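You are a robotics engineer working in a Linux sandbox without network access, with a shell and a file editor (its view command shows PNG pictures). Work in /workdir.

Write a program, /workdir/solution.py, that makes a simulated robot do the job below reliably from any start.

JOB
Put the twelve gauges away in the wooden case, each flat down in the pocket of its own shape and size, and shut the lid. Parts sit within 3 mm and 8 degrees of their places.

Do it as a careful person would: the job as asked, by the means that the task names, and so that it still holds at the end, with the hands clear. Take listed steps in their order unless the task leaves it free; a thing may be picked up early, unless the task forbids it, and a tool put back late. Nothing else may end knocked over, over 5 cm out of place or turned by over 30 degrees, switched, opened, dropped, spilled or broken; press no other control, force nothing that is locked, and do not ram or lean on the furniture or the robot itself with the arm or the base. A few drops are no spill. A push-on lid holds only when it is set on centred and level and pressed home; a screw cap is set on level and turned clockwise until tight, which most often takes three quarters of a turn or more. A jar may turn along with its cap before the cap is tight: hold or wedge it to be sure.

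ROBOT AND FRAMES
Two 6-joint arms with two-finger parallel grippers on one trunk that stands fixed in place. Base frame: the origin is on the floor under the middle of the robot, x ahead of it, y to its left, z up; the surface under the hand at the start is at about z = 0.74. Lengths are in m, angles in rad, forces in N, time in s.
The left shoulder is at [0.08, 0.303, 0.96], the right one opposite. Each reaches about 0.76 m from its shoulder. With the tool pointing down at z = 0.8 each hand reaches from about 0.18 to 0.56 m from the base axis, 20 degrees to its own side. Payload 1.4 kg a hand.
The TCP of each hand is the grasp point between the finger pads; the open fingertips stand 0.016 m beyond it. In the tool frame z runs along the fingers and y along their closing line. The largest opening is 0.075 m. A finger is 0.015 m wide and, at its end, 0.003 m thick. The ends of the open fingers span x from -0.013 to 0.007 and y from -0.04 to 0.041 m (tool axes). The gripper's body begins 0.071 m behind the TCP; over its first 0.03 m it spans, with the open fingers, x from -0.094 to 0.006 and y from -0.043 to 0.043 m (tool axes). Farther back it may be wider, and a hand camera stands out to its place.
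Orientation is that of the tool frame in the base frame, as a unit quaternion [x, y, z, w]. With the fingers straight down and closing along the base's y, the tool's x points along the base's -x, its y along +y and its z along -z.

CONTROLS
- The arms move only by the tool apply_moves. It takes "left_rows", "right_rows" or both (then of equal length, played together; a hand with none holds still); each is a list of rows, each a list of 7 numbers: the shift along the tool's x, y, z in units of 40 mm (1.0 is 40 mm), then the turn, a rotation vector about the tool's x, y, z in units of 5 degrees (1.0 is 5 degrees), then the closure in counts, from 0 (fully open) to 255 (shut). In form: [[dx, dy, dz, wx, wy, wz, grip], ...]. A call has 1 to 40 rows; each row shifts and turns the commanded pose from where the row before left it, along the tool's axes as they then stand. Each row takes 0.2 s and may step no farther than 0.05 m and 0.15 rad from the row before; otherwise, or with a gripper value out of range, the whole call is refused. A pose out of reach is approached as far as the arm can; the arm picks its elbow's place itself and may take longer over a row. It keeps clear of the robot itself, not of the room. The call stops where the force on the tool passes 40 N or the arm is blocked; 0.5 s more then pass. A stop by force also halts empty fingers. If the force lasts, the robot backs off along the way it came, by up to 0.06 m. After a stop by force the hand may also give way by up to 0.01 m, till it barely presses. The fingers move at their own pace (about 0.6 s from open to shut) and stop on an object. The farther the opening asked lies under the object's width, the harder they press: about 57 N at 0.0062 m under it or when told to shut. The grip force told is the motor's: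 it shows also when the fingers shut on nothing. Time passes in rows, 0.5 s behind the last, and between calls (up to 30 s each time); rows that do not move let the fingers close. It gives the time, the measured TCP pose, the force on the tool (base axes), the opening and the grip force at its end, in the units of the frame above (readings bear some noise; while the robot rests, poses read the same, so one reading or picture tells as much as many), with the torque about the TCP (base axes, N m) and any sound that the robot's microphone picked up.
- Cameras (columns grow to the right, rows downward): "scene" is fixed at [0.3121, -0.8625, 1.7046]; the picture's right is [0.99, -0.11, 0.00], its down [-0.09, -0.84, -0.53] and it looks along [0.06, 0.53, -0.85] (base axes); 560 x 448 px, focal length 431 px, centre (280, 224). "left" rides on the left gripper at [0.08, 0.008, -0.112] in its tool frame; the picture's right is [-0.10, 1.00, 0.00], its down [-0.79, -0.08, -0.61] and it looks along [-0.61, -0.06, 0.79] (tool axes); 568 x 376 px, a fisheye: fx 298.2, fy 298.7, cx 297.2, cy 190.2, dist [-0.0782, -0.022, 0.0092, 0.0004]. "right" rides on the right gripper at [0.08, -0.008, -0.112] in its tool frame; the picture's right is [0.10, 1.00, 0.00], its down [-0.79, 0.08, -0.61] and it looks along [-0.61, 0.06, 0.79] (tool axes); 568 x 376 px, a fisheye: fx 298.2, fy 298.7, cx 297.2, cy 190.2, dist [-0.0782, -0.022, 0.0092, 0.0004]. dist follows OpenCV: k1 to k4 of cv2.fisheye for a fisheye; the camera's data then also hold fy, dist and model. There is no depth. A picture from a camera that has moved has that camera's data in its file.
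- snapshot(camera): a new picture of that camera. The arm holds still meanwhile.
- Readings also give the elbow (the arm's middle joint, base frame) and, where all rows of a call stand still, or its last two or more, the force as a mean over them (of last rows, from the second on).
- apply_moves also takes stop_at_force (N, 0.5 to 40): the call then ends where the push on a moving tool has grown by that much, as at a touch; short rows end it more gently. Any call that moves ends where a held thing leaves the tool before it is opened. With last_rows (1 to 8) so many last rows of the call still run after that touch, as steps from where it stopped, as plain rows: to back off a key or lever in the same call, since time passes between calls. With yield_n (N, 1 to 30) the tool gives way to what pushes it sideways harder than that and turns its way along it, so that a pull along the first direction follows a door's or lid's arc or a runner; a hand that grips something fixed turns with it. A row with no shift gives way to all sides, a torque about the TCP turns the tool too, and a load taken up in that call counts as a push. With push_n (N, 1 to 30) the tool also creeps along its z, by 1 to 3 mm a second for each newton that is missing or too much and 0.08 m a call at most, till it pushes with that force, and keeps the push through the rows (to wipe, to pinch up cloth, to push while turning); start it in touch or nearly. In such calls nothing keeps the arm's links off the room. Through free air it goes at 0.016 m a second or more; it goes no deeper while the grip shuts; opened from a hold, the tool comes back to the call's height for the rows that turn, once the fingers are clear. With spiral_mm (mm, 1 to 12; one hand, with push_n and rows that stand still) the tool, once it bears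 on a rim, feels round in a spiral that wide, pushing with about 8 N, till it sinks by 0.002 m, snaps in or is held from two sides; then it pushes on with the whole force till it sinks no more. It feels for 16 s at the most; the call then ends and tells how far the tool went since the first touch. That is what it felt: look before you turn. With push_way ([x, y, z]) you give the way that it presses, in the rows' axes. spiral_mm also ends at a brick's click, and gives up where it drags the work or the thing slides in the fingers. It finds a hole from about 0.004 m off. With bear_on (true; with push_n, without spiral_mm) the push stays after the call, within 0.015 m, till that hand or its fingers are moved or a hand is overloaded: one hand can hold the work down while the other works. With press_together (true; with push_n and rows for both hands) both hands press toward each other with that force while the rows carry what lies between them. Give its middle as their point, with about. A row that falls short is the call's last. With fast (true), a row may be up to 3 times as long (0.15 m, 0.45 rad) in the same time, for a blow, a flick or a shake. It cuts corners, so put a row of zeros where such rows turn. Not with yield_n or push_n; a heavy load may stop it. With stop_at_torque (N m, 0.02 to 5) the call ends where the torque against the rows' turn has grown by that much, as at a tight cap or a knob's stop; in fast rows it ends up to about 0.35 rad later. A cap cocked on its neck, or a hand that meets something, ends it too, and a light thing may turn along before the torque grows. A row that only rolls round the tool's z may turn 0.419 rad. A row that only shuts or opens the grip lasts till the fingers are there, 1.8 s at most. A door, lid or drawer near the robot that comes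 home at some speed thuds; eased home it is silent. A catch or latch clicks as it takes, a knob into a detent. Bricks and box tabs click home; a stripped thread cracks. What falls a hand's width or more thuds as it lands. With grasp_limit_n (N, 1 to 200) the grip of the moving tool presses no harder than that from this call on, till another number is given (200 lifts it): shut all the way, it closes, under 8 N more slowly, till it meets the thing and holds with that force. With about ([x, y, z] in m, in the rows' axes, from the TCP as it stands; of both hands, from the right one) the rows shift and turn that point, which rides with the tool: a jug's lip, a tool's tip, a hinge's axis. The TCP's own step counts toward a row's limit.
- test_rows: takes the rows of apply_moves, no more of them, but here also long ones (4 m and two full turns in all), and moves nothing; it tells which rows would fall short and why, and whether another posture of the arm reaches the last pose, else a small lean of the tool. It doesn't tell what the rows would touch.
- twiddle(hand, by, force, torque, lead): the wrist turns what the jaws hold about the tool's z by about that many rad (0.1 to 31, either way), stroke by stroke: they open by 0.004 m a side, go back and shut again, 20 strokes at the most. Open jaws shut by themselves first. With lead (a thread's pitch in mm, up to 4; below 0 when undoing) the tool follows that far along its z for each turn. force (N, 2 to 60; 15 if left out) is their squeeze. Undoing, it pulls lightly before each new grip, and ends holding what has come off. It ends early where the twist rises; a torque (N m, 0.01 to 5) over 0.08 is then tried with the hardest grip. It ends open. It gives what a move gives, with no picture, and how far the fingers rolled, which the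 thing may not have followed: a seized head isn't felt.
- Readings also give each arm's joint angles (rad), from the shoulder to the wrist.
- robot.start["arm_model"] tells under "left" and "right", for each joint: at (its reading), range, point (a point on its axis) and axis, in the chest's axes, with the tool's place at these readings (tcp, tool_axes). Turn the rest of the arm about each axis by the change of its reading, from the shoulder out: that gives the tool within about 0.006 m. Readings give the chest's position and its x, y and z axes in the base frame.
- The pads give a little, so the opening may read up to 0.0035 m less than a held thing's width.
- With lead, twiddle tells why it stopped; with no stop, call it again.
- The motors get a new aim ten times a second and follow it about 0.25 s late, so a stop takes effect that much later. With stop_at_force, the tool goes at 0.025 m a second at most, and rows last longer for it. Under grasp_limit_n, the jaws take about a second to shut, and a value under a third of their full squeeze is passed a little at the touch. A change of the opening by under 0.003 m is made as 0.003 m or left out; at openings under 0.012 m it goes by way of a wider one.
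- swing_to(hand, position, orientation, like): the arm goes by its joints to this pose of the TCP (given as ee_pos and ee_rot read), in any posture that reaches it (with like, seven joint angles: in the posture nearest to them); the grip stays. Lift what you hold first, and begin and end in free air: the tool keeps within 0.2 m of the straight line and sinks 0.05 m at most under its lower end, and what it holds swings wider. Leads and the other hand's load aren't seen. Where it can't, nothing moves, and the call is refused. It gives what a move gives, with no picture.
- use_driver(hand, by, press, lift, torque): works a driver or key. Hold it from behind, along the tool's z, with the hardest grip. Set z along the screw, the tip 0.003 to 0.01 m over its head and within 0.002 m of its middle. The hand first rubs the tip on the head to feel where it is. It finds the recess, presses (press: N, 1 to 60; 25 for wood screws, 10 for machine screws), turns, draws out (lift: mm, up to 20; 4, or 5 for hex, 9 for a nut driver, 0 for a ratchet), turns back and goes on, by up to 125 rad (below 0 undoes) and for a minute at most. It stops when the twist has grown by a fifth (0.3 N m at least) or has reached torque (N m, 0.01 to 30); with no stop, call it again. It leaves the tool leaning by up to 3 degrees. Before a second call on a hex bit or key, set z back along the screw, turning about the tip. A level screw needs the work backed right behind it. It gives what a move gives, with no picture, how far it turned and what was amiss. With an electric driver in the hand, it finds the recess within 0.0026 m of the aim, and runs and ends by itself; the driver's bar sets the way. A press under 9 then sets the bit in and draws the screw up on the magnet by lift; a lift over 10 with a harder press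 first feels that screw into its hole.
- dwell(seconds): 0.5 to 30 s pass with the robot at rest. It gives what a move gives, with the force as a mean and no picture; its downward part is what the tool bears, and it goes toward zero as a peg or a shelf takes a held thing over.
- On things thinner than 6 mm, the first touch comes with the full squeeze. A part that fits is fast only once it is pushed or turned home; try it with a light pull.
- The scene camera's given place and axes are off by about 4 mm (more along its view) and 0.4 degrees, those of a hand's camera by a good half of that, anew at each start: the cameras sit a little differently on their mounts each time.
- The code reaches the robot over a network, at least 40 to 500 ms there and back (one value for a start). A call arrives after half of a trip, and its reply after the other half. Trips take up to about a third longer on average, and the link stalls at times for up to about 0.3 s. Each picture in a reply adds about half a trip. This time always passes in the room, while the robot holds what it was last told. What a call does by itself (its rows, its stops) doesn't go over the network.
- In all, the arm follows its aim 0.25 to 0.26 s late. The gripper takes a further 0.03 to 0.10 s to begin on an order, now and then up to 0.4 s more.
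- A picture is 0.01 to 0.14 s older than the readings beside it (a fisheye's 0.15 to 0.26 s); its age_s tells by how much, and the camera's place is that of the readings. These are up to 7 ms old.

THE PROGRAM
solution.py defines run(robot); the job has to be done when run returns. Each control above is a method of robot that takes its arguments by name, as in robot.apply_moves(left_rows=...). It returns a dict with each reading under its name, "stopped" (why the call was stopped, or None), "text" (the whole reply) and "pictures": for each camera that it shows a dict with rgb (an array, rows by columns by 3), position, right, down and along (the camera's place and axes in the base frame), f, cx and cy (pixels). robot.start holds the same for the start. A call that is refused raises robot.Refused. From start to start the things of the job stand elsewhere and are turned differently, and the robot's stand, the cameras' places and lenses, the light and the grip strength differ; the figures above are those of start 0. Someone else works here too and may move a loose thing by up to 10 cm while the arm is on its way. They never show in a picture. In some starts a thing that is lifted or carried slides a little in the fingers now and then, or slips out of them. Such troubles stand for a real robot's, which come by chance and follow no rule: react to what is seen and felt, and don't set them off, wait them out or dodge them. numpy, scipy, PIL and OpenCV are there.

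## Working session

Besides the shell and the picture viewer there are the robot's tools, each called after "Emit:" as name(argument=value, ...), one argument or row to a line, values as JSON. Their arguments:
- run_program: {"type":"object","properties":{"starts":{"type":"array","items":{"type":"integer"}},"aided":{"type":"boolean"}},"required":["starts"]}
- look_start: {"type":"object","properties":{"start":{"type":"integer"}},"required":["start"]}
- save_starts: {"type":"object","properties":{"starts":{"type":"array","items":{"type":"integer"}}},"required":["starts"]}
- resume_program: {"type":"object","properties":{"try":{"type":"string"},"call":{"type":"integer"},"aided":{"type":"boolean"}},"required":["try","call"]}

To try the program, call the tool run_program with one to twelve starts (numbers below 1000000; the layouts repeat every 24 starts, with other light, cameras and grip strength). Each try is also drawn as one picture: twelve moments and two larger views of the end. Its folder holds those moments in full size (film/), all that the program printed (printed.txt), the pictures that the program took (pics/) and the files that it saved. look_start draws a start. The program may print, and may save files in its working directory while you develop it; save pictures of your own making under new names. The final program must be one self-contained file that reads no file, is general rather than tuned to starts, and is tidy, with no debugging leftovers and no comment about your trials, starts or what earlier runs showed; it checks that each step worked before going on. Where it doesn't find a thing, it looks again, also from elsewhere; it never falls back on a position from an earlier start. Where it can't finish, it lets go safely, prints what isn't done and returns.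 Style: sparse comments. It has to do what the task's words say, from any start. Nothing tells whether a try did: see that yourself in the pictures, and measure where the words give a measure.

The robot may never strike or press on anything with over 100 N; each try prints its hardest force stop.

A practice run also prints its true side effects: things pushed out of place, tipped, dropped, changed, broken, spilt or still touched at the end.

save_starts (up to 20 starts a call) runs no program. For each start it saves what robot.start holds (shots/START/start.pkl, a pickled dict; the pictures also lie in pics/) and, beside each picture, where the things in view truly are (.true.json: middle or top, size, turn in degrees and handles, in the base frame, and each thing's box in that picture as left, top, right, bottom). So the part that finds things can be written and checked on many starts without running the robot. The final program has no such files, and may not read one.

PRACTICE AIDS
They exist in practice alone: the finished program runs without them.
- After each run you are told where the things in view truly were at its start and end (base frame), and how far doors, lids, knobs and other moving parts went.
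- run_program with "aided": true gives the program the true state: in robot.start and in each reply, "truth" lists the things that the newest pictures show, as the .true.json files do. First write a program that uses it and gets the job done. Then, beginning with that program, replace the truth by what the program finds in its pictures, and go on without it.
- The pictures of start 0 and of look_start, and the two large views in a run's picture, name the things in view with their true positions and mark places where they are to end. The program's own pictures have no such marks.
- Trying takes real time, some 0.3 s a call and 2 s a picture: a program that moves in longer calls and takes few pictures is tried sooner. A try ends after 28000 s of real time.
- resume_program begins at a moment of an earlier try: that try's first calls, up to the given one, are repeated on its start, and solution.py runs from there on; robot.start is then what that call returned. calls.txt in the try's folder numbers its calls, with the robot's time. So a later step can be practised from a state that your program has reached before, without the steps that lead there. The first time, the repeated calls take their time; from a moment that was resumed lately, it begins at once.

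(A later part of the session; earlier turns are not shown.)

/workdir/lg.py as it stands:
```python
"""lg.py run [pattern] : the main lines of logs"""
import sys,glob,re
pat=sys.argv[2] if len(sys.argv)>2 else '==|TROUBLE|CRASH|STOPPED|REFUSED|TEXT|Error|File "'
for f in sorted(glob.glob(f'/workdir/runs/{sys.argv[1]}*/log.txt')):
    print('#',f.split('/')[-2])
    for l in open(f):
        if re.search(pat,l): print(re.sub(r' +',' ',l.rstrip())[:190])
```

Emit:
run_program(
  starts=[243,251,253,254,256,262,263,241,242,246,260,244],
  aided=true,
)

```text
start 243: the program ran to its end; ended at 1319 s after 570 calls; force stops 0; side effects: none; picture: runs/028_start243/film.png
truly, at the start (base frame, m): gauge case middle [0.352, -0.049, 0.756], turned -89.0 degrees; long gauge block middle [0.59, 0.149, 0.752], turned 25.0 degrees; medium gauge block middle [0.37, -0.3, 0.752], turned 118.0 degrees; short gauge block middle [0.403, 0.298, 0.752], turned -103.0 degrees; vee block middle [0.232, -0.315, 0.754], turned -23.0 degrees; large ring gauge middle [0.307, -0.45, 0.752], turned 23.0 degrees; medium ring gauge middle [0.244, 0.419, 0.752], turned -122.0 degrees; small ring gauge middle [0.405, -0.392, 0.752], turned 177.0 degrees; hexagon gauge middle [0.255, 0.233, 0.752], turned -79.0 degrees; angle gauge middle [0.533, -0.154, 0.752], turned -163.0 degrees; large master sphere middle [0.401, 0.207, 0.761], turned 21.0 degrees; medium master sphere middle [0.521, 0.08, 0.757], turned 104.0 degrees; small master sphere middle [0.522, 0.15, 0.754], turned 57.0 degrees; sphere rest middle [0.48, 0.266, 0.746], turned -90.0 degrees; gauge case lid middle [0.523, -0.046, 0.863], turned to 112.0 degrees (shut 0.0, open 112.0)
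truly, at the end (base frame, m): gauge case middle [0.352, -0.049, 0.756], turned -89.0 degrees; long gauge block middle [0.283, 0.058, 0.772], turned -89.0 degrees; medium gauge block middle [0.284, -0.027, 0.772], turned -90.0 degrees; short gauge block middle [0.285, -0.095, 0.772], turned -89.0 degrees; vee block middle [0.289, -0.166, 0.774], turned 91.0 degrees; large ring gauge middle [0.346, 0.064, 0.772], turned -171.0 degrees; medium ring gauge middle [0.347, -0.022, 0.772], turned 88.0 degrees; small ring gauge middle [0.347, -0.095, 0.772], turned -108.0 degrees; hexagon gauge middle [0.354, -0.165, 0.772], turned 151.0 degrees; angle gauge middle [0.419, -0.163, 0.772], turned -89.0 degrees; large master sphere middle [0.419, 0.065, 0.78], turned -83.0 degrees; medium master sphere middle [0.421, -0.012, 0.778], turned -31.0 degrees; small master sphere middle [0.42, -0.082, 0.776], turned -166.0 degrees; sphere rest middle [0.48, 0.265, 0.746], turned -90.0 degrees; gauge case lid middle [0.352, -0.049, 0.798], turned to -0.0 degrees (shut 0.0, open 112.0)
truly, parts that move: gauge case lid turns from 0 (shut) to 112 (open) degrees: 112 at the start, -0 to 112 on the way, -0 at the end
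Trying again: the hexagon gauge does not go into its pocket
All twelve gauges are in their pockets and the lid is shut.

start 251: the program ran to its end; ended at 995 s after 433 calls; force stops 0; side effects: none; picture: runs/028_start251/film.png
truly, at the start (base frame, m): gauge case middle [0.381, -0.102, 0.756], turned -83.0 degrees; long gauge block middle [0.289, 0.244, 0.752], turned 114.0 degrees; medium gauge block middle [0.348, -0.336, 0.752], turned 51.0 degrees; short gauge block middle [0.408, 0.12, 0.752], turned -175.0 degrees; vee block middle [0.404, -0.443, 0.754], turned 32.0 degrees; large ring gauge middle [0.672, -0.369, 0.752], turned -88.0 degrees; medium ring gauge middle [0.416, 0.233, 0.752], turned 53.0 degrees; small ring gauge middle [0.582, -0.152, 0.752], turned 16.0 degrees; hexagon gauge middle [0.636, 0.286, 0.752], turned 178.0 degrees; angle gauge middle [0.274, -0.393, 0.752], turned -93.0 degrees; large master sphere middle [0.294, 0.128, 0.761], turned -74.0 degrees; medium master sphere middle [0.616, 0.034, 0.757], turned -153.0 degrees; small master sphere middle [0.476, 0.338, 0.754], turned -72.0 degrees; gauge case lid middle [0.551, -0.082, 0.863], turned to 112.0 degrees (shut 0.0, open 112.0); sphere rest middle [0.53, 0.216, 0.746], turned -90.0 degrees
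truly, at the end (base frame, m): gauge case middle [0.381, -0.102, 0.756], turned -83.0 degrees; long gauge block middle [0.301, -0.003, 0.772], turned 97.0 degrees; medium gauge block middle [0.311, -0.088, 0.772], turned 97.0 degrees; short gauge block middle [0.318, -0.154, 0.772], turned 97.0 degrees; vee block middle [0.331, -0.224, 0.774], turned 96.0 degrees; large ring gauge middle [0.363, 0.009, 0.772], turned -36.0 degrees; medium ring gauge middle [0.372, -0.076, 0.772], turned -75.0 degrees; small ring gauge middle [0.382, -0.147, 0.772], turned 151.0 degrees; hexagon gauge middle [0.395, -0.216, 0.772], turned 97.0 degrees; angle gauge middle [0.461, -0.209, 0.772], turned -83.0 degrees; large master sphere middle [0.437, 0.017, 0.78], turned -157.0 degrees; medium master sphere middle [0.444, -0.057, 0.778], turned 115.0 degrees; small master sphere middle [0.453, -0.129, 0.776], turned 113.0 degrees; gauge case lid middle [0.38, -0.102, 0.798], turned to -0.0 degrees (shut 0.0, open 112.0); sphere rest middle [0.53, 0.216, 0.746], turned -90.0 degrees
truly, parts that move: gauge case lid turns from 0 (shut) to 112 (open) degrees: 112 at the start, 0 to 112 on the way, -0 at the end
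All twelve gauges are in their pockets and the lid is shut.

start 253: the program ran to its end; ended at 1284 s after 535 calls; force stops 0; side effects: none; picture: runs/028_start253/film.png
truly, at the start (base frame, m): gauge case middle [0.427, 0.014, 0.756], turned -88.0 degrees; long gauge block middle [0.321, 0.366, 0.752], turned 24.0 degrees; medium gauge block middle [0.602, -0.141, 0.752], turned 162.0 degrees; short gauge block middle [0.362, 0.25, 0.752], turned -127.0 degrees; vee block middle [0.481, -0.291, 0.754], turned 176.0 degrees; large ring gauge middle [0.689, -0.173, 0.752], turned -140.0 degrees; medium ring gauge middle [0.643, 0.277, 0.752], turned 83.0 degrees; small ring gauge middle [0.372, -0.403, 0.752], turned 164.0 degrees; hexagon gauge middle [0.466, 0.334, 0.752], turned -161.0 degrees; angle gauge middle [0.55, -0.337, 0.752], turned -27.0 degrees; large master sphere middle [0.458, 0.261, 0.761], turned 179.0 degrees; medium master sphere middle [0.29, 0.289, 0.757], turned -84.0 degrees; small master sphere middle [0.334, 0.441, 0.754], turned 138.0 degrees; sphere rest middle [0.53, 0.316, 0.746], turned -90.0 degrees; gauge case lid middle [0.598, 0.018, 0.863], turned to 112.0 degrees (shut 0.0, open 112.0)
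truly, at the end (base frame, m): gauge case middle [0.41, 0.022, 0.756], turned -95.0 degrees; long gauge block middle [0.352, 0.136, 0.772], turned -96.0 degrees; medium gauge block middle [0.344, 0.051, 0.772], turned 84.0 degrees; short gauge block middle [0.338, -0.015, 0.772], turned -95.0 degrees; vee block middle [0.335, -0.088, 0.774], turned -95.0 degrees; large ring gauge middle [0.416, 0.135, 0.772], turned -87.0 degrees; medium ring gauge middle [0.408, 0.049, 0.772], turned -162.0 degrees; small ring gauge middle [0.4, -0.023, 0.772], turned -82.0 degrees; hexagon gauge middle [0.399, -0.093, 0.772], turned -96.0 degrees; angle gauge middle [0.465, -0.099, 0.772], turned -95.0 degrees; large master sphere middle [0.487, 0.129, 0.78], turned 69.0 degrees; medium master sphere middle [0.48, 0.053, 0.778], turned 151.0 degrees; small master sphere middle [0.476, -0.02, 0.776], turned -32.0 degrees; sphere rest middle [0.53, 0.316, 0.746], turned -90.0 degrees; gauge case lid middle [0.409, 0.023, 0.798], turned to -0.0 degrees (shut 0.0, open 112.0)
truly, parts that move: gauge case lid turns from 0 (shut) to 112 (open) degrees: 112 at the start, -0 to 112 on the way, -0 at the end
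Trying again: the case has to make more room
Trying again: the large ring gauge is not where it was
All twelve gauges are in their pockets and the lid is shut.

start 254: the program ran to its end; ended at 1471 s after 621 calls; force stops 0; side effects: none; picture: runs/028_start254/film.png
truly, at the start (base frame, m): gauge case middle [0.485, -0.11, 0.756], turned -171.0 degrees; long gauge block middle [0.302, 0.36, 0.752], turned 29.0 degrees; medium gauge block middle [0.295, -0.298, 0.752], turned -143.0 degrees; short gauge block middle [0.173, 0.191, 0.752], turned -158.0 degrees; vee block middle [0.205, -0.249, 0.754], turned 162.0 degrees; large ring gauge middle [0.249, -0.463, 0.752], turned 81.0 degrees; medium ring gauge middle [0.341, 0.276, 0.752], turned 177.0 degrees; small ring gauge middle [0.3, -0.378, 0.752], turned -28.0 degrees; hexagon gauge middle [0.246, 0.277, 0.752], turned 44.0 degrees; angle gauge middle [0.372, -0.29, 0.752], turned 34.0 degrees; large master sphere middle [0.44, 0.402, 0.761], turned 91.0 degrees; medium master sphere middle [0.23, 0.116, 0.757], turned -77.0 degrees; small master sphere middle [0.49, 0.096, 0.754], turned 82.0 degrees; sphere rest middle [0.43, 0.266, 0.746], turned -90.0 degrees; gauge case lid middle [0.512, -0.279, 0.863], turned to 112.0 degrees (shut 0.0, open 112.0)
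truly, at the end (base frame, m): gauge case middle [0.485, -0.11, 0.756], turned -171.0 degrees; long gauge block middle [0.58, -0.026, 0.772], turned 9.0 degrees; medium gauge block middle [0.495, -0.039, 0.772], turned 9.0 degrees; short gauge block middle [0.429, -0.05, 0.772], turned -171.0 degrees; vee block middle [0.36, -0.065, 0.774], turned -171.0 degrees; large ring gauge middle [0.594, -0.087, 0.772], turned 87.0 degrees; medium ring gauge middle [0.51, -0.1, 0.772], turned 171.0 degrees; small ring gauge middle [0.438, -0.112, 0.772], turned -14.0 degrees; hexagon gauge middle [0.37, -0.128, 0.772], turned 68.0 degrees; angle gauge middle [0.38, -0.194, 0.772], turned -171.0 degrees; large master sphere middle [0.605, -0.16, 0.78], turned 128.0 degrees; medium master sphere middle [0.532, -0.171, 0.778], turned -23.0 degrees; small master sphere middle [0.46, -0.184, 0.776], turned 113.0 degrees; sphere rest middle [0.43, 0.266, 0.746], turned -90.0 degrees; gauge case lid middle [0.485, -0.109, 0.798], turned to -0.0 degrees (shut 0.0, open 112.0)
truly, parts that move: gauge case lid turns from 0 (shut) to 112 (open) degrees: 112 at the start, -0 to 112 on the way, -0 at the end
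Trying again: stopped in row 8 (right hand): the held thing left the tool; the commanded pose is now the measured one
All twelve gauges are in their pockets and the lid is shut.

start 256: the program ran to its end; ended at 1087 s after 489 calls; force stops 0; side effects: none; picture: runs/028_start256/film.png
truly, at the start (base frame, m): gauge case middle [0.465, -0.148, 0.756], turned -92.0 degrees; long gauge block middle [0.416, 0.057, 0.752], turned -168.0 degrees; medium gauge block middle [0.362, -0.448, 0.752], turned -26.0 degrees; short gauge block middle [0.332, 0.102, 0.752], turned -113.0 degrees; vee block middle [0.548, -0.57, 0.754], turned 105.0 degrees; large ring gauge middle [0.639, -0.328, 0.752], turned 20.0 degrees; medium ring gauge middle [0.37, 0.286, 0.752], turned -67.0 degrees; small ring gauge middle [0.441, -0.439, 0.752], turned -173.0 degrees; hexagon gauge middle [0.513, 0.126, 0.752], turned -71.0 degrees; angle gauge middle [0.391, -0.605, 0.752], turned 2.0 degrees; large master sphere middle [0.674, 0.23, 0.761], turned -143.0 degrees; medium master sphere middle [0.426, 0.142, 0.757], turned 92.0 degrees; small master sphere middle [0.47, 0.269, 0.754], turned -133.0 degrees; gauge case lid middle [0.636, -0.154, 0.863], turned to 112.0 degrees (shut 0.0, open 112.0); sphere rest middle [0.58, 0.166, 0.746], turned -90.0 degrees
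truly, at the end (base frame, m): gauge case middle [0.465, -0.148, 0.756], turned -92.0 degrees; long gauge block middle [0.402, -0.037, 0.772], turned 88.0 degrees; medium gauge block middle [0.399, -0.123, 0.772], turned 88.0 degrees; short gauge block middle [0.396, -0.19, 0.772], turned -93.0 degrees; vee block middle [0.396, -0.261, 0.774], turned 88.0 degrees; large ring gauge middle [0.465, -0.035, 0.772], turned 47.0 degrees; medium ring gauge middle [0.462, -0.122, 0.772], turned -114.0 degrees; small ring gauge middle [0.458, -0.194, 0.772], turned -69.0 degrees; hexagon gauge middle [0.46, -0.263, 0.772], turned -32.0 degrees; angle gauge middle [0.526, -0.266, 0.772], turned -92.0 degrees; large master sphere middle [0.537, -0.038, 0.78], turned -175.0 degrees; medium master sphere middle [0.536, -0.113, 0.778], turned 174.0 degrees; small master sphere middle [0.532, -0.185, 0.776], turned -165.0 degrees; gauge case lid middle [0.465, -0.148, 0.798], turned to -0.0 degrees (shut 0.0, open 112.0)
truly, parts that move: gauge case lid turns from 0 (shut) to 112 (open) degrees: 112 at the start, -0 to 112 on the way, -0 at the end
All twelve gauges are in their pockets and the lid is shut.

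start 262: the program ran to its end; ended at 1635 s after 801 calls; force stops 0; side effects: none; picture: runs/028_start262/film.png
truly, at the start (base frame, m): gauge case middle [0.419, -0.117, 0.756], turned -90.0 degrees; long gauge block middle [0.246, 0.057, 0.752], turned -23.0 degrees; medium gauge block middle [0.619, -0.219, 0.752], turned 92.0 degrees; short gauge block middle [0.652, -0.019, 0.752], turned 93.0 degrees; vee block middle [0.31, -0.454, 0.754], turned 73.0 degrees; large ring gauge middle [0.251, -0.339, 0.752], turned 137.0 degrees; medium ring gauge middle [0.229, 0.209, 0.752], turned -107.0 degrees; small ring gauge middle [0.27, -0.526, 0.752], turned -34.0 degrees; hexagon gauge middle [0.338, 0.345, 0.752], turned -96.0 degrees; angle gauge middle [0.252, -0.244, 0.752], turned -132.0 degrees; large master sphere middle [0.316, 0.254, 0.761], turned 150.0 degrees; medium master sphere middle [0.353, 0.168, 0.757], turned -112.0 degrees; small master sphere middle [0.401, 0.237, 0.754], turned -114.0 degrees; sphere rest middle [0.48, 0.216, 0.746], turned -90.0 degrees; gauge case lid middle [0.59, -0.117, 0.863], turned to 112.0 degrees (shut 0.0, open 112.0)
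truly, at the end (base frame, m): gauge case middle [0.415, -0.117, 0.756], turned -90.0 degrees; long gauge block middle [0.348, -0.009, 0.772], turned -90.0 degrees; medium gauge block middle [0.347, -0.094, 0.772], turned -90.0 degrees; short gauge block middle [0.347, -0.162, 0.772], turned 90.0 degrees; vee block middle [0.35, -0.233, 0.774], turned 90.0 degrees; large ring gauge middle [0.411, -0.004, 0.772], turned -89.0 degrees; medium ring gauge middle [0.411, -0.091, 0.772], turned 133.0 degrees; small ring gauge middle [0.41, -0.162, 0.772], turned 55.0 degrees; hexagon gauge middle [0.414, -0.232, 0.772], turned 150.0 degrees; angle gauge middle [0.48, -0.232, 0.772], turned -91.0 degrees; large master sphere middle [0.485, -0.006, 0.78], turned 22.0 degrees; medium master sphere middle [0.482, -0.082, 0.778], turned -49.0 degrees; small master sphere middle [0.483, -0.153, 0.776], turned -67.0 degrees; gauge case lid middle [0.414, -0.117, 0.798], turned to -0.0 degrees (shut 0.0, open 112.0); sphere rest middle [0.48, 0.216, 0.746], turned -90.0 degrees
truly, parts that move: gauge case lid turns from 0 (shut) to 112 (open) degrees: 112 at the start, -0 to 112 on the way, -0 at the end
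Trying again: the case has not come any nearer to its goal
Trying again: the case has not come any nearer to its goal
Trying again: the case has not come any nearer to its goal
Trying again: stopped in row 6 (right hand): the held thing left the tool; the commanded pose is now the measured one
Trying again: the medium gauge block is not where it was
All twelve gauges are in their pockets and the lid is shut.

start 263: the program ran to its end; ended at 1405 s after 599 calls; force stops 0; side effects: none; picture: runs/028_start263/film.png
truly, at the start (base frame, m): gauge case middle [0.455, -0.088, 0.756], turned -89.0 degrees; long gauge block middle [0.627, 0.39, 0.752], turned 13.0 degrees; medium gauge block middle [0.737, -0.168, 0.752], turned 10.0 degrees; short gauge block middle [0.334, 0.168, 0.752], turned 44.0 degrees; vee block middle [0.46, -0.393, 0.754], turned 77.0 degrees; large ring gauge middle [0.625, -0.41, 0.752], turned 137.0 degrees; medium ring gauge middle [0.434, 0.277, 0.752], turned 117.0 degrees; small ring gauge middle [0.407, -0.545, 0.752], turned 49.0 degrees; hexagon gauge middle [0.391, 0.406, 0.752], turned -152.0 degrees; angle gauge middle [0.356, -0.4, 0.752], turned 69.0 degrees; large master sphere middle [0.532, 0.195, 0.773], turned 154.0 degrees; medium master sphere middle [0.719, 0.113, 0.757], turned 117.0 degrees; small master sphere middle [0.553, 0.369, 0.754], turned 140.0 degrees; sphere rest middle [0.541, 0.209, 0.746], turned -106.0 degrees; gauge case lid middle [0.626, -0.085, 0.863], turned to 112.0 degrees (shut 0.0, open 112.0)
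truly, at the end (base frame, m): gauge case middle [0.425, -0.082, 0.756], turned -100.0 degrees; long gauge block middle [0.376, 0.036, 0.772], turned -100.0 degrees; medium gauge block middle [0.361, -0.048, 0.772], turned -100.0 degrees; short gauge block middle [0.35, -0.114, 0.772], turned 80.0 degrees; vee block middle [0.342, -0.186, 0.774], turned -100.0 degrees; large ring gauge middle [0.439, 0.03, 0.772], turned -173.0 degrees; medium ring gauge middle [0.425, -0.054, 0.772], turned -44.0 degrees; small ring gauge middle [0.412, -0.126, 0.772], turned 94.0 degrees; hexagon gauge middle [0.406, -0.196, 0.772], turned 140.0 degrees; angle gauge middle [0.471, -0.207, 0.772], turned -100.0 degrees; large master sphere middle [0.512, 0.017, 0.78], turned 23.0 degrees; medium master sphere middle [0.497, -0.058, 0.778], turned -74.0 degrees; small master sphere middle [0.487, -0.13, 0.776], turned -170.0 degrees; gauge case lid middle [0.424, -0.082, 0.798], turned to -0.0 degrees (shut 0.0, open 112.0); sphere rest middle [0.541, 0.209, 0.746], turned -106.0 degrees
truly, parts that move: gauge case lid turns from 0 (shut) to 112 (open) degrees: 112 at the start, -0 to 112 on the way, -0 at the end
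Trying again: stopped in row 7 (right hand): the held thing left the tool; the commanded pose is now the measured one
Trying again: stopped in row 7 (right hand): the held thing left the tool; the commanded pose is now the measured one
Trying again: stopped in row 6 (right hand): the held thing left the tool; the commanded pose is now the measured one
Trying again: stopped in row 7 (right hand): the held thing left the tool; the commanded pose is now the measured one
All twelve gauges are in their pockets and the lid is shut.

start 241: the program ran to its end; ended at 957 s after 433 calls; force stops 0; side effects: none; picture: runs/028_start241/film.png
truly, at the start (base frame, m): gauge case middle [0.462, 0.073, 0.756], turned -90.0 degrees; long gauge block middle [0.311, 0.181, 0.752], turned 41.0 degrees; medium gauge block middle [0.563, -0.139, 0.752], turned -25.0 degrees; short gauge block middle [0.509, 0.52, 0.752], turned 86.0 degrees; vee block middle [0.389, -0.206, 0.754], turned -105.0 degrees; large ring gauge middle [0.455, -0.334, 0.752], turned -34.0 degrees; medium ring gauge middle [0.372, 0.332, 0.752], turned -133.0 degrees; small ring gauge middle [0.364, -0.376, 0.752], turned -15.0 degrees; hexagon gauge middle [0.507, 0.286, 0.752], turned -163.0 degrees; angle gauge middle [0.33, -0.161, 0.752], turned -67.0 degrees; large master sphere middle [0.345, 0.479, 0.761], turned -143.0 degrees; medium master sphere middle [0.657, 0.231, 0.766], turned -83.0 degrees; small master sphere middle [0.487, 0.37, 0.754], turned 88.0 degrees; sphere rest middle [0.642, 0.291, 0.746], turned -76.0 degrees
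truly, at the end (base frame, m): gauge case middle [0.462, 0.073, 0.756], turned -90.0 degrees; long gauge block middle [0.395, 0.181, 0.772], turned -91.0 degrees; medium gauge block middle [0.394, 0.095, 0.772], turned -90.0 degrees; short gauge block middle [0.393, 0.028, 0.772], turned -91.0 degrees; vee block middle [0.397, -0.043, 0.774], turned -91.0 degrees; large ring gauge middle [0.458, 0.185, 0.772], turned -109.0 degrees; medium ring gauge middle [0.457, 0.099, 0.772], turned 136.0 degrees; small ring gauge middle [0.457, 0.027, 0.772], turned -60.0 degrees; hexagon gauge middle [0.462, -0.043, 0.772], turned -151.0 degrees; angle gauge middle [0.527, -0.043, 0.772], turned -90.0 degrees; large master sphere middle [0.529, 0.185, 0.78], turned 82.0 degrees; medium master sphere middle [0.529, 0.109, 0.778], turned -159.0 degrees; small master sphere middle [0.53, 0.036, 0.776], turned -33.0 degrees; gauge case lid middle [0.461, 0.073, 0.798], turned to -0.0 degrees (shut 0.0, open 112.0)
truly, parts that move: gauge case lid turns from 0 (shut) to 112 (open) degrees: 112 at the start, -0 to 112 on the way, -0 at the end
All twelve gauges are in their pockets and the lid is shut.

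start 242: the program ran to its end; ended at 1420 s after 637 calls; force stops 0; side effects: none; picture: runs/028_start242/film.png
truly, at the start (base frame, m): gauge case middle [0.575, -0.075, 0.756], turned -171.0 degrees; long gauge block middle [0.326, -0.007, 0.752], turned 119.0 degrees; medium gauge block middle [0.394, -0.381, 0.752], turned 61.0 degrees; short gauge block middle [0.365, 0.097, 0.752], turned 157.0 degrees; vee block middle [0.365, -0.259, 0.754], turned -147.0 degrees; large ring gauge middle [0.483, -0.266, 0.752], turned -101.0 degrees; medium ring gauge middle [0.314, 0.315, 0.752], turned 52.0 degrees; small ring gauge middle [0.451, -0.557, 0.752], turned 95.0 degrees; hexagon gauge middle [0.278, 0.212, 0.752], turned 106.0 degrees; angle gauge middle [0.324, -0.09, 0.752], turned 75.0 degrees; large master sphere middle [0.558, 0.322, 0.761], turned 140.0 degrees; medium master sphere middle [0.42, 0.376, 0.757], turned 36.0 degrees; small master sphere middle [0.665, 0.114, 0.754], turned 130.0 degrees; sphere rest middle [0.48, 0.216, 0.746], turned -90.0 degrees; gauge case lid middle [0.6, -0.244, 0.863], turned to 112.0 degrees (shut 0.0, open 112.0)
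truly, at the end (base frame, m): gauge case middle [0.572, -0.08, 0.756], turned -174.0 degrees; long gauge block middle [0.671, 0.0, 0.772], turned 6.0 degrees; medium gauge block middle [0.586, -0.009, 0.772], turned 6.0 degrees; short gauge block middle [0.52, -0.017, 0.772], turned -174.0 degrees; vee block middle [0.45, -0.029, 0.774], turned 7.0 degrees; large ring gauge middle [0.682, -0.062, 0.772], turned -64.0 degrees; medium ring gauge middle [0.597, -0.072, 0.772], turned -46.0 degrees; small ring gauge middle [0.525, -0.08, 0.772], turned 176.0 degrees; hexagon gauge middle [0.457, -0.092, 0.772], turned -113.0 degrees; angle gauge middle [0.464, -0.157, 0.772], turned -174.0 degrees; large master sphere middle [0.69, -0.137, 0.78], turned 63.0 degrees; medium master sphere middle [0.616, -0.143, 0.778], turned -62.0 degrees; small master sphere middle [0.543, -0.151, 0.776], turned 120.0 degrees; sphere rest middle [0.48, 0.216, 0.746], turned -90.0 degrees
truly, parts that move: gauge case lid turns from 0 (shut) to 112 (open) degrees: 112 at the start, -0 to 112 on the way, -0 at the end
Trying again: the case has not come any nearer to its goal
Trying again: out of reach
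All twelve gauges are in their pockets and the lid is shut.

start 246: the program ran to its end; ended at 1060 s after 462 calls; force stops 0; side effects: none; picture: runs/028_start246/film.png
truly, at the start (base frame, m): gauge case middle [0.395, 0.063, 0.756], turned -99.0 degrees; long gauge block middle [0.42, 0.317, 0.752], turned 89.0 degrees; medium gauge block middle [0.45, -0.315, 0.752], turned 85.0 degrees; short gauge block middle [0.299, 0.558, 0.752], turned 132.0 degrees; vee block middle [0.251, -0.246, 0.754], turned -178.0 degrees; large ring gauge middle [0.575, -0.106, 0.752], turned 171.0 degrees; medium ring gauge middle [0.527, 0.497, 0.752], turned 4.0 degrees; small ring gauge middle [0.338, -0.297, 0.752], turned 28.0 degrees; hexagon gauge middle [0.283, 0.43, 0.752], turned -128.0 degrees; angle gauge middle [0.271, -0.172, 0.752], turned 41.0 degrees; large master sphere middle [0.349, 0.452, 0.761], turned 92.0 degrees; medium master sphere middle [0.43, 0.507, 0.757], turned 116.0 degrees; small master sphere middle [0.59, 0.374, 0.754], turned -64.0 degrees; sphere rest middle [0.48, 0.366, 0.746], turned -90.0 degrees
truly, at the end (base frame, m): gauge case middle [0.395, 0.062, 0.756], turned -99.0 degrees; long gauge block middle [0.343, 0.179, 0.772], turned 81.0 degrees; medium gauge block middle [0.331, 0.095, 0.772], turned 81.0 degrees; short gauge block middle [0.32, 0.028, 0.772], turned 81.0 degrees; vee block middle [0.314, -0.043, 0.774], turned -99.0 degrees; large ring gauge middle [0.406, 0.174, 0.772], turned -153.0 degrees; medium ring gauge middle [0.394, 0.089, 0.772], turned 58.0 degrees; small ring gauge middle [0.383, 0.018, 0.772], turned 139.0 degrees; hexagon gauge middle [0.377, -0.053, 0.772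], turned 81.0 degrees; angle gauge middle [0.442, -0.063, 0.772], turned -99.0 degrees; large master sphere middle [0.478, 0.163, 0.78], turned -52.0 degrees; medium master sphere middle [0.466, 0.088, 0.778], turned -28.0 degrees; small master sphere middle [0.457, 0.016, 0.776], turned 47.0 degrees; sphere rest middle [0.48, 0.366, 0.746], turned -90.0 degrees; gauge case lid middle [0.394, 0.062, 0.798], turned to -0.0 degrees (shut 0.0, open 112.0)
truly, parts that move: gauge case lid turns from 0 (shut) to 112 (open) degrees: 112 at the start, -0 to 112 on the way, -0 at the end
Trying again: the grip on the medium ring gauge is not its width
All twelve gauges are in their pockets and the lid is shut.

start 260: the program ran to its end; ended at 1064 s after 493 calls; force stops 0; side effects: none; picture: runs/028_start260/film.png
truly, at the start (base frame, m): gauge case middle [0.429, -0.08, 0.756], turned -100.0 degrees; long gauge block middle [0.618, 0.189, 0.752], turned -42.0 degrees; medium gauge block middle [0.452, -0.436, 0.752], turned -176.0 degrees; short gauge block middle [0.294, 0.167, 0.752], turned -109.0 degrees; vee block middle [0.39, -0.318, 0.754], turned -57.0 degrees; large ring gauge middle [0.431, -0.571, 0.752], turned -24.0 degrees; medium ring gauge middle [0.286, 0.247, 0.752], turned 111.0 degrees; small ring gauge middle [0.632, -0.24, 0.752], turned -65.0 degrees; hexagon gauge middle [0.359, 0.22, 0.752], turned 167.0 degrees; angle gauge middle [0.257, -0.098, 0.752], turned 83.0 degrees; large master sphere middle [0.521, 0.222, 0.773], turned -93.0 degrees; medium master sphere middle [0.618, 0.34, 0.757], turned -151.0 degrees; small master sphere middle [0.464, 0.356, 0.754], turned 6.0 degrees; sphere rest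 middle [0.541, 0.219, 0.746], turned -89.0 degrees; gauge case lid middle [0.598, -0.11, 0.863], turned to 112.0 degrees (shut 0.0, open 112.0)
truly, at the end (base frame, m): gauge case middle [0.429, -0.08, 0.756], turned -100.0 degrees; long gauge block middle [0.381, 0.038, 0.772], turned -100.0 degrees; medium gauge block middle [0.366, -0.047, 0.772], turned -100.0 degrees; short gauge block middle [0.355, -0.112, 0.772], turned 79.0 degrees; vee block middle [0.345, -0.183, 0.774], turned 80.0 degrees; large ring gauge middle [0.444, 0.031, 0.772], turned -111.0 degrees; medium ring gauge middle [0.429, -0.054, 0.772], turned -20.0 degrees; small ring gauge middle [0.416, -0.124, 0.772], turned -27.0 degrees; hexagon gauge middle [0.408, -0.195, 0.772], turned 140.0 degrees; angle gauge middle [0.474, -0.206, 0.772], turned -100.0 degrees; large master sphere middle [0.515, 0.019, 0.78], turned 107.0 degrees; medium master sphere middle [0.503, -0.056, 0.778], turned 60.0 degrees; small master sphere middle [0.49, -0.126, 0.776], turned -72.0 degrees; gauge case lid middle [0.429, -0.08, 0.798], turned to -0.0 degrees (shut 0.0, open 112.0); sphere rest middle [0.541, 0.219, 0.746], turned -89.0 degrees
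truly, parts that move: gauge case lid turns from 0 (shut) to 112 (open) degrees: 112 at the start, -0 to 112 on the way, -0 at the end
Trying again: stopped in row 6 (right hand): the held thing left the tool; the commanded pose is now the measured one
All twelve gauges are in their pockets and the lid is shut.

start 244: the simulator could not run this start; take another
```

```bash
cd /workdir; ls runs/028_start244 2>&1 | head; for r in runs/028_start*; do [ -f $r/log.txt ] && echo "$r $(grep -a '== lid\|== slide\|thud' $r/log.txt | sed 's/.*== lid//; s/.*== slide.*/S/; s/.*thud.*/THUD/' | sed 's/\].*/]/; s/  */ /g' | tr '\n' '|')"; done; for n in 262 263; do echo "--- $n"; python3 lg.py 028_start$n | sed 's/cpu .*extra [0-9]*//' | cut -c1-140 | head -70; done
```

```text
ls: cannot access 'runs/028_start244': No such file or directory
runs/028_start241  left [111.9 45.5]| left [ 47. 112.]| left [111.4 0. ]|
runs/028_start242  right [111.3 45.5]| right [ 45.5 112. ]|S|S|S| right [111.9 45.8]| left [45.9 0. ]|
runs/028_start243  left [111.7 45.5]| left [ 46.1 112. ]| left [111.8 45.7]| right [44.8 0. ]|
runs/028_start246  right [111.6 45.5]| right [ 45.6 112. ]| right [111.6 45.6]| right [44.7 0. ]|
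runs/028_start251  left [111.8 45.5]| left [ 45.8 112. ]| left [111.7 45.7]| right [45.1 0. ]|
runs/028_start253  left [112. 45.5]| left [ 47. 112.]|S| right [111.3 45.5]| left [ 46. 112.]| right [111.3 45.5]| left [45.3 0. ]|
runs/028_start254  right [111.7 45.5]|THUD| right [ 45. 112.]| left [ 0.1 101.8]| right [101.5 112. ]| right [111.7 45.7]| left [45.9 0. ]|
runs/028_start256  right [112. 45.5]| right [ 46.2 112. ]| right [111.2 0. ]|
runs/028_start260  right [111.9 45.5]| right [ 47.9 112. ]| left [111.3 45.5]| right [46.8 0. ]|
runs/028_start262 S|S|S| left [111.7 45.5]| left [ 46. 112.]|S|S|S|S|S| left [111.7 45.5]| left [ 46.3 112. ]|S| left [111.7 45.7]| right [46.5 0. ]|
runs/028_start263 S| right [111.8 45.5]| right [ 48. 112.]| right [111.2 45.5]| right [46.9 0. ]|
--- 262
# 028_start262
 22.8 == prepare [ 0.7 -100. 0. ] ['short gauge block', 'medium gauge block'] 
 22.8 == long gauge block left tilt -8 cost 4.8 [240. 120.] 
 79.7 == large ring gauge right tilt -8 cost 4.7 [ 280. -360.] 
 115.2 == angle gauge right tilt 0 cost 5.6 [ 420. -400.] 
 151.9 == slide right [-22. -93. -2.8] 6 10 expect [ 0.7 -100. 0. ] goal [ 0.7 -100. 0. ]
 182.3 TEXT right hand out of reach, approached as far as the arm can: row 1 (row 1: the arm would meet the robot's body; short by 0.007 m a
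 184.3 TEXT right hand out of reach, approached as far as the arm can: row 3 (row 3: the arm would meet the robot's body; short by 0.007 m a
 186.5 TEXT right hand out of reach, approached as far as the arm can: row 4 (row 4: the arm would meet the robot's body; short by 0.027 m a
 188.6 TEXT right hand out of reach, approached as far as the arm can: row 3 (row 3: the arm would meet the robot's body; short by 0.006 m a
 194.8 == slide right [-22. -93. -3.5] 0 5 expect [ 0.9 -49.9 -14.4] goal [ 0.9 -52.6 -15.2]
 210.8 TEXT right hand out of reach, approached as far as the arm can: row 3 (row 3: the arm would meet the robot's body; short by 0.004 m a
 212.9 TEXT right hand out of reach, approached as far as the arm can: row 3 (row 3: the arm would meet the robot's body; short by 0.014 m a
 214.9 TEXT right hand out of reach, approached as far as the arm can: row 3 (row 3: the arm would meet the robot's body; short by 0.03 m an
 216.9 TEXT right hand out of reach, approached as far as the arm can: row 3 (row 3: the arm would meet the robot's body; short by 0.015 m a
 223.1 == slide right [-22. -93. -2.8] 6 4 expect [ 0.3 -39.8 -21.2] goal [ 0.9 -36.3 -25.8]
 236.5 TEXT right hand out of reach, approached as far as the arm can: row 3 (row 3: the arm would meet the robot's body; short by 0.004 m a
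 238.5 TEXT right hand out of reach, approached as far as the arm can: row 3 (row 3: the arm would meet the robot's body; short by 0.013 m a
 240.5 TEXT right hand out of reach, approached as far as the arm can: row 3 (row 3: the arm would meet the robot's body; short by 0.03 m an
 242.6 TEXT right hand out of reach, approached as far as the arm can: row 3 (row 3: the arm would meet the robot's body; short by 0.017 m a
 248.8 TROUBLE the case has not come any nearer to its goal @prepare>stroke
 249.8 == prepare [ -0.9 -85.3 28.5] ['short gauge block'] 
 249.8 == lid left [111.7 45.5] 0.04 [-153. -150. 20.]
 307.4 == medium gauge block right tilt 24 cost 8.3 [ 560. -380.] 
 348.5 == lid left [ 46. 112.] 0.04 [-153. -150. 20.]
 397.8 == slide left [-22. -93. -2.4] 6 2 expect [ -0.4 -20. 0.1] goal [ -0.4 -20. 0.1]
 417.4 TEXT left hand out of reach, approached as far as the arm can: row 3 (row 3: the arm would meet the robot's body; short by 0.004 m an
 419.2 TEXT left hand out of reach, approached as far as the arm can: row 2 (row 2: the arm would meet the robot's body; short by 0.013 m an
 421.2 TEXT left hand out of reach, approached as far as the arm can: row 3 (row 3: the arm would meet the robot's body; short by 0.029 m an
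 423.1 TEXT left hand out of reach, approached as far as the arm can: row 2 (row 2: the arm would meet the robot's body; short by 0.007 m an
 430.4 TROUBLE the case has not come any nearer to its goal @prepare>stroke
 431.3 == prepare [ -0.9 -85.3 28.5] ['short gauge block'] 
 431.3 == slide left [-22. -93. -2.4] 6 2 expect [ -0.4 -20. 0. ] goal [ -0.4 -20. 0. ]
 460.3 TEXT left hand out of reach, approached as far as the arm can: row 1 (row 1: the arm would meet the robot's body; short by 0.003 m an
 462.1 TEXT left hand out of reach, approached as far as the arm can: row 2 (row 2: the arm would meet the robot's body; short by 0.013 m an
 464.1 TEXT left hand out of reach, approached as far as the arm can: row 3 (row 3: the arm would meet the robot's body; short by 0.029 m an
 465.9 TEXT left hand out of reach, approached as far as the arm can: row 2 (row 2: the arm would meet the robot's body; short by 0.007 m an
 471.9 TROUBLE the case has not come any nearer to its goal @prepare>stroke
 472.9 == prepare [ -0.9 -85.3 28.8] ['short gauge block'] 
 472.9 == slide right [-22. -93. -2.4] 6 2 expect [ -0.4 -20. 0. ] goal [ -0.4 -20. 0. ]
 511.1 TEXT right hand out of reach, approached as far as the arm can: row 4 (row 4: the arm would meet the robot's body; short by 0.004 m a
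 513.1 TEXT right hand out of reach, approached as far as the arm can: row 3 (row 3: the arm would meet the robot's body; short by 0.01 m an
 515.1 TEXT right hand out of reach, approached as far as the arm can: row 3 (row 3: the arm would meet the robot's body; short by 0.023 m a
 517.1 TEXT right hand out of reach, approached as far as the arm can: row 3 (row 3: the arm would meet the robot's body; short by 0.012 m a
 523.4 == slide right [-22. -93. -2.4] 6 2 expect [ -0.7 -19.9 -7.6] goal [ -0.6 -16.3 -6.2]
 536.2 TEXT right hand out of reach, approached as far as the arm can: row 3 (row 3: the arm would meet the robot's body; short by 0.004 m a
 538.2 TEXT right hand out of reach, approached as far as the arm can: row 3 (row 3: the arm would meet the robot's body; short by 0.012 m a
 540.2 TEXT right hand out of reach, approached as far as the arm can: row 3 (row 3: the arm would meet the robot's body; short by 0.026 m a
 542.0 TEXT right hand out of reach, approached as far as the arm can: row 2 (row 2: the arm would meet the robot's body; short by 0.005 m a
 548.4 == slide right [ 45. -93. -2.4] 6 1 expect [ -0.3 -10. -7.8] goal [ -0.6 -14.1 -9.2]
 562.0 TEXT right hand out of reach, approached as far as the arm can: row 1 (row 1: the arm would meet the robot's body; short by 0.013 m a
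 564.0 TEXT right hand out of reach, approached as far as the arm can: row 3 (row 3: the arm would meet the robot's body; short by 0.023 m a
 565.9 TEXT right hand out of reach, approached as far as the arm can: row 2 (row 2: the arm would meet the robot's body; short by 0.006 m a
 568.0 TEXT right hand out of reach, approached as far as the arm can: row 3 (row 3: the arm would meet the robot's body; short by 0.028 m a
 574.1 == lid left [111.7 45.5] 0.04 [-153. -150. 20.]
 624.7 == short gauge block left tilt 56 cost 16.2 [500. 400.] 
 678.7 == lid left [ 46.3 112. ] 0.04 [-153. -150. 20.]
 726.6 == far []
 726.6 == slide right [-22. -93. -2.4] 6 7 expect [ 2.8 69.9 -20.8] goal [ 3. 74.8 -22.2]
 785.3 == small master sphere right tilt 0 cost 3.9 None 
 832.8 == angle gauge right tilt -20 cost 2.4 None 
 881.1 == large ring gauge right tilt -16 cost 2.2 None 
 928.2 == hexagon gauge left tilt -8 cost 4.7 [240. -20.] 
 967.5 == hexagon gauge right tilt -16 cost 2.1 None 
 987.3 STOPPED call 484 stopped in row 6 (right hand): the held thing left the tool; the commanded pose is now the measured one
 988.1 TROUBLE stopped in row 6 (right hand): the held thing left the tool; the comma @<lambda>>stow>transfer>pick>take>follow>send
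 999.7 == seek hexagon gauge (np.float64(1.0), array([0.6, 1.7, 0. ]))
 999.7 == hexagon gauge right tilt 0 cost 2.9 None 
1049.0 == long gauge block left tilt -12 cost 2.2 None 
1103.3 == medium ring gauge left tilt -16 cost 2.3 None 
--- 263
# 028_start263
 38.3 == prepare [ -0.8 -40. -200. ] ['medium gauge block']  !lms 18mm 0deg
 38.3 == slide right [152. -64. -2.4] 6 4 expect [ -0.5 -35.9 -183.4] goal [ -0.8 -40. -200. ]
 83.0 == lid right [111.8 45.5] 0.05 [ -0. -223.5 14. ]
 126.0 == medium gauge block right tilt 58 cost 21.7 [ 500. -500.]  !lms 18mm 0deg
 176.0 == lid right [ 48. 112.] 0.05 [ 0. -223.5 14. ]
 226.3 == small ring gauge right tilt -12 cost 2.3 None  !lms 18mm 0deg
 272.6 STOPPED call 105 stopped in row 7 (right hand): the held thing left the tool; the commanded pose is now the measured one
 273.5 TROUBLE stopped in row 7 (right hand): the held thing left the tool; the comma @<lambda>>stow>transfer>pick>take>follow>send
 279.9 == seek small ring gauge (np.float64(1.0), array([ 1.9, -0.2, 0. ]))
 279.9 == small ring gauge right tilt -20 cost 4.1 None  !lms 18mm 0deg
 330.2 == large ring gauge right tilt 32 cost 6.8 None  !lms 18mm 0deg
 385.4 == angle gauge right tilt -24 cost 2.8 None  !lms 18mm 0deg
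 475.2 == medium ring gauge left tilt -16 cost 2.3 None  !lms 18mm 0deg
 623.4 == medium gauge block right tilt -12 cost 2.6 None  !lms 18mm 0deg
 648.6 STOPPED call 271 stopped in row 7 (right hand): the held thing left the tool; the commanded pose is now the measured one
 649.6 TROUBLE stopped in row 7 (right hand): the held thing left the tool; the comma @<lambda>>stow>transfer>pick>take>follow>send
 654.6 == seek medium gauge block (np.float64(1.0), array([2.4, 2.1, 0. ]))
 654.6 == medium gauge block right tilt 16 cost 5.5 None  !lms 18mm 0deg
 678.2 STOPPED call 285 stopped in row 6 (right hand): the held thing left the tool; the commanded pose is now the measured one
 679.1 TROUBLE stopped in row 6 (right hand): the held thing left the tool; the comma @<lambda>>stow>transfer>insert>carry_to>go>travel>send
 685.2 == seek medium gauge block (np.float64(-0.0), array([ 1.9, 0.1, -0.3]))
 689.9 == turn over medium gauge block [ 1. -0. -0.] True 29 0.39541249847606297
 739.1 == seek medium gauge block (np.float64(1.0), array([ 0.2, 2.4, -0. ]))
 739.1 == hexagon gauge left tilt 32 cost 6.8 None 
 802.0 == long gauge block left tilt 24 cost 5.5 None 
 859.9 == short gauge block left tilt 8 cost 3.5 None 
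 917.2 == small master sphere left tilt 0 cost 4.5 None 
 981.4 == vee block right tilt -16 cost 2.3 None 
1006.2 STOPPED call 433 stopped in row 7 (right hand): the held thing left the tool; the commanded pose is now the measured one
1007.1 TROUBLE stopped in row 7 (right hand): the held thing left the tool; the comma @<lambda>>stow>transfer>pick>take>follow>send
1015.6 == seek vee block (np.float64(1.0), array([2. , 0.8, 0. ]))
1015.6 == vee block right tilt -12 cost 3.0 None 
1076.2 == medium master sphere left tilt 0 cost 4.5 None 
1162.3 == large master sphere left tilt 0 cost 1.1 None 
1240.7 == medium gauge block right tilt 4 cost 4.8 None 
1310.4 == lid right [111.2 45.5] 0.05 [ -0. -223.5 14. ]
1352.6 == lid right [46.9 0. ] 0.05 [ 0. -229. 16.5]
1405.1 == end 12 -0.04584040957016937 
```

```bash
cd /workdir && python3 lg.py 028_start254 | sed 's/cpu .*extra [0-9]*//' | cut -c1-140 | head -16; echo; python3 lg.py 028_start242 | sed 's/cpu .*extra [0-9]*//' | cut -c1-140 | grep -v 'None' | head -30; echo; for r in 024_start166 023_start166; do python3 lg.py $r | sed 's/cpu .*extra [0-9]*//' | cut -c1-140 | grep  'prep\|slide\|TROUB\|block' | head -14; done; sed -n '/^# -.*clearance/,/^# -.*estimation/p' solution_026.py
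```

```text
# 028_start254
 64.3 == prepare [0. 0. 0.] [] 
 64.3 == lid right [111.7 45.5] 0.04 [ 90. -197. 20.]
 130.2 == vee block right tilt -16 cost 5.4 [360. 60.] 
 155.3 STOPPED call 56 stopped in row 8 (right hand): the held thing left the tool; the commanded pose is now the measured one
 156.3 TROUBLE stopped in row 8 (right hand): the held thing left the tool; the comma @prepare>clear_the_way>transfer>pick>take>follow>send
 162.0 == seek vee block (np.float64(1.0), array([0.5, 0.2, 0. ]))
 162.0 == prepare [0. 0. 0.] [] 
 162.0 == vee block right tilt -20 cost 6.9 [360. 40.] 
 222.4 == angle gauge right tilt 40 cost 13.7 [220. 20.] 
 250.0 TEXT heard: thud
 288.1 == lid right [ 45. 112.] 0.04 [ 90. -197. 20.]
 308.0 == lid left [ 0.1 101.8] 0.05 [ 0. -223.5 14. ]
 366.1 == lid right [101.5 112. ] 0.04 [ 90. -197. 20.]
 399.3 == long gauge block left tilt -8 cost 8.7 [340. 160.] 
 445.3 == long gauge block right tilt 28 cost 6.0 None 

# 028_start242
 41.2 == prepare [ 64.5 25.9 200. ] [] 
 41.2 == lid right [111.3 45.5] 0.04 [ 90. -197. 20.]
 108.3 == long gauge block right tilt -4 cost 9.4 [260. 100.] 
 147.8 == vee block right tilt -8 cost 4.9 [260. -40.] 
 190.6 == large ring gauge right tilt -8 cost 9.7 [ 260. -160.] 
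 242.0 == angle gauge right tilt -8 cost 5.4 [ 260. -300.] 
 288.5 == lid right [ 45.5 112. ] 0.04 [ 90. -197. 20.]
 332.8 == slide right [152. -64. -2.4] 6 6 expect [ 58.4 17.9 224.2] goal [ 64.5 25.9 200. ]
 369.8 == slide right [-108. -93. -0.7] 38 1 expect [ 6.4 7. -17.5] goal [ 10.8 7.9 -43.5]
 401.6 TROUBLE the case has not come any nearer to its goal @prepare>stroke
 402.9 == prepare [ 56. 16.3 243.7] [] 
 402.9 == far ['long gauge block', 'large ring gauge']
 520.4 == slide left [ 45. -93. -1.6] 19 6 expect [ -59.1 -2.3 -246.7] goal [ -58.3 -2.2 -243.4]
 559.2 STOPPED call 233 stopped in row 8 (left hand): the arm was blocked; the commanded pose is now the measured one
 565.8 == medium master sphere left tilt 0 cost 5.1 [300. 40.] 
 756.5 == medium ring gauge left tilt -8 cost 8.5 [260. 60.] 
 849.9 == large master sphere left tilt 0 cost 5.4 [340. -60.] 
 993.6 TEXT right hand out of reach, approached as far as the arm can: row 18 (row 18: joint 4 at its end (1 is at the shoulder); short by 0
 994.5 TROUBLE out of reach @<lambda>>stow>transfer>insert>carry_to>go>travel>send
1329.4 == lid right [111.9 45.8] 0.04 [ 90. -197. 20.]
1370.0 == lid left [45.9 0. ] 0.05 [ -0. -223.5 14. ]
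1420.1 == end 12 0.07596386534071763 

 49.9 == prepare [ 35.4 -39.6 200. ] 
 189.5 == medium gauge block right tilt 24 cost 7.3 [280. 140.] 
 379.6 == slide right [-22. -93. -2.4] 6 5 expect [ 32.3 -36.3 182.9] goal [ 35.4 -39.7 200.2]
 524.0 == short gauge block right tilt 44 cost 11.6 [ 400. -380.] 
 634.3 == long gauge block left tilt -8 cost 4.8 [440. 380.] 
 692.0 == slide right [-22. -93. -2.4] 6 5 expect [ -18. 40.9 -232.7] goal [ -17.2 39.1 -222.9]
1050.0 == long gauge block left tilt -12 cost 2.2 None 
1173.2 == medium gauge block right tilt -16 cost 2.3 None 
1236.9 == vee block right tilt -16 cost 2.0 None 
1286.2 == short gauge block right tilt -16 cost 2.1 None 
 19.5 == prepare [ 35.3 -39.8 200. ] 
 162.4 == medium gauge block right tilt 20 cost 6.5 [ 420. -420.] 
 357.8 == slide right [-22. -93. -2.4] 6 5 expect [ 32.1 -36.5 183. ] goal [ 35.1 -39.9 200.5]
 496.5 == short gauge block right tilt 44 cost 12.6 [ 580. -340.] 
 592.9 == long gauge block left tilt -8 cost 4.8 [260. 120.] 
 647.1 == slide right [-22. -93. -2.4] 6 5 expect [ -18.1 41.2 -227.9] goal [ -17.9 40.8 -225.7]
 813.0 TROUBLE the small ring gauge is not where it was @<lambda>>stow>transfer>pick>take
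1070.8 == long gauge block left tilt -12 cost 2.1 None 
1126.5 == medium gauge block right tilt -12 cost 2.1 None 
1183.4 == vee block right tilt -16 cost 2.0 None 
1248.6 == short gauge block right tilt 8 cost 4.0 None 
# ---------------------------------------------------------------- clearance

LINK_BALLS = (
    np.array([[0, 0, 0.13, 0.045], [0, 0, 0.2, 0.047], [0, 0, 0.264, 0.055]]),
    np.array([[-0.05, 0, 0.05, 0.05], [-0.036, 0, 0.105, 0.043], [-0.024, 0, 0.155, 0.042],
              [-0.012, 0, 0.205, 0.044]]),
    np.array([[0, 0, 0, 0.046], [-0.07, 0, 0.072, 0.049], [0, 0, 0.06, 0.04]]),
)
HAND_BALLS = np.array([
    [-0.044, 0, -0.125, 0.038], [-0.074, 0.026, -0.082, 0.029], [-0.074, -0.026, -0.082, 0.029],
    [-0.014, 0.026, -0.082, 0.029], [-0.014, -0.026, -0.082, 0.029], [0.008, 0, -0.122, 0.014],
    [0.032, 0, -0.121, 0.014], [0.056, 0, -0.12, 0.014], [0.08, 0, -0.112, 0.015], [0.086, 0, -0.128, 0.02]])
# x, distance from the pad, z, radius
FINGER_BALLS = np.array([
    [0.002, 0.001, 0.0125, 0.0035], [0.003, 0.002, 0.0, 0.0035], [-0.01, 0.002, 0.0, 0.0035],
    [0.002, 0.004, -0.015, 0.006], [-0.02, 0.004, -0.015, 0.006], [-0.001, 0.008, -0.032, 0.01],
    [-0.03, 0.006, -0.032, 0.01], [-0.005, 0.012, -0.055, 0.017], [-0.031, 0.012, -0.057, 0.016],
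    [-0.057, 0.011, -0.059, 0.016], [-0.083, 0.01, -0.062, 0.016]])
TRUNK_BOXES = (((-0.08, -0.435, 0.785), (0.168, 0.435, 0.848)), ((-0.08, -0.04, 0.8), (0.01, 0.04, 1.8)),
               ((0.01, 0.25, 0.8), (0.125, 0.35, 1.01)), ((0.01, -0.35, 0.8), (0.125, -0.25, 1.01)))


def arm_balls(base, q, opening, load=None):
    """Centres and radii of balls that cover the arm and what it holds."""
    fingers = [(FINGER_BALLS + [0, opening / 2, 0, 0]) * [1, s, 1, 1] for s in (1, -1)]
    groups = LINK_BALLS + (np.vstack([HAND_BALLS, *fingers] + ([] if load is None else [load])),)
    centres = [carry(frame, group[:, :3]) for frame, group in zip(links(base, q), groups)]
    return np.concatenate(centres, -2), np.concatenate([group[:, 3] for group in groups])


def load_balls(gauge, in_hand):
    if gauge.shape == "ball":
        return np.c_[carry(in_hand, np.array([[0, 0, gauge.radius]])), gauge.radius]
    outline = gauge.outline[::3] if gauge.round else gauge.outline
    points = np.c_[outline - 0.006 * unit(outline), np.full(len(outline), 0.008)]
    return np.c_[carry(in_hand, points), np.full(len(points), 0.008)]


@dataclass
class Solid:
    """A box, or the upright cylinder inside it."""
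    frame: np.ndarray
    box: tuple
    round: bool = False

    def distance(self, points):
        low, high = np.array(self.box)
        local = np.abs(carry(inv(self.frame), points.reshape(-1, 3)) - (low + high) / 2).T
        if self.round:
            local[0], local[1] = np.hypot(local[0], local[1]), -1
        gap = local - (high - low)[:, None] / 2
        outside = np.sqrt(np.sum(np.maximum(gap, 0) ** 2, 0))
        return (outside + np.minimum(gap.max(0), 0)).reshape(points.shape[:-1])

    def corners(self):
        return carry(self.frame, corners(*self.box))


@dataclass
class Walls:
    outline: np.ndarray

    def distance(self, points):
        return inset(self.outline, points)


def case_solids(case, lid_angle):
    lid = case @ lid_frame(lid_angle)
    return [Solid(case, CASE_BOX), Solid(lid, LID_BOX), Solid(lid, TAB_BOX)]


TRUNK = [Solid(np.eye(4), box) for box in TRUNK_BOXES]


class Space:
    """What one arm has to keep clear of."""

    def __init__(self, arm, solids, opening, load=None, other_q=None):
        self.arm, self.solids, self.opening, self.load = arm, solids, opening, load
        self.other_arm = arm_balls(arm.other.base, PARKED[-arm.side] if other_q is None else other_q, WIDE)

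    def gaps(self, q):
        """Distances of the arm from the table and from everything else."""
        centres, radii = arm_balls(self.arm.base, q, self.opening, self.load)
        others, sizes = self.other_arm
        squares = np.sum(centres ** 2, -1)[..., None] + np.sum(others ** 2, -1) - 2 * centres @ others.T
        nearest = np.min([solid.distance(centres) for solid in self.solids]
                         + [(np.sqrt(np.abs(squares)) - sizes).min(2) - 0.025], 0)
        # The robot guards its own body by the joints' readings, not by their true angles.
        as_read = arm_balls(self.arm.nominal, q - self.arm.usual_error, self.opening, self.load)[0]
        nearest[:, 3:] = np.min([nearest[:, 3:], TRUNK[0].distance(as_read[:, 3:]) - 0.005]
                                + [solid.distance(centres[:, 3:]) for solid in TRUNK], 0)
        own = norm(centres[:, 10:, None] - centres[:, None, :6]) - radii[:6]
        nearest[:, 10:] = np.minimum(nearest[:, 10:], own.min(2) + 0.012)
        return (centres[..., 2] - radii).min(1) - TABLE, (nearest - radii).min(1)

    def clearance(self, q):
        return np.minimum(*self.gaps(q))

    def headroom(self, q):
        """Clearance for travel, which keeps well above whatever lies on the table."""
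        table, rest = self.gaps(q)
        return np.minimum(0.38 * table, rest)


# ---------------------------------------------------------------- estimation
```

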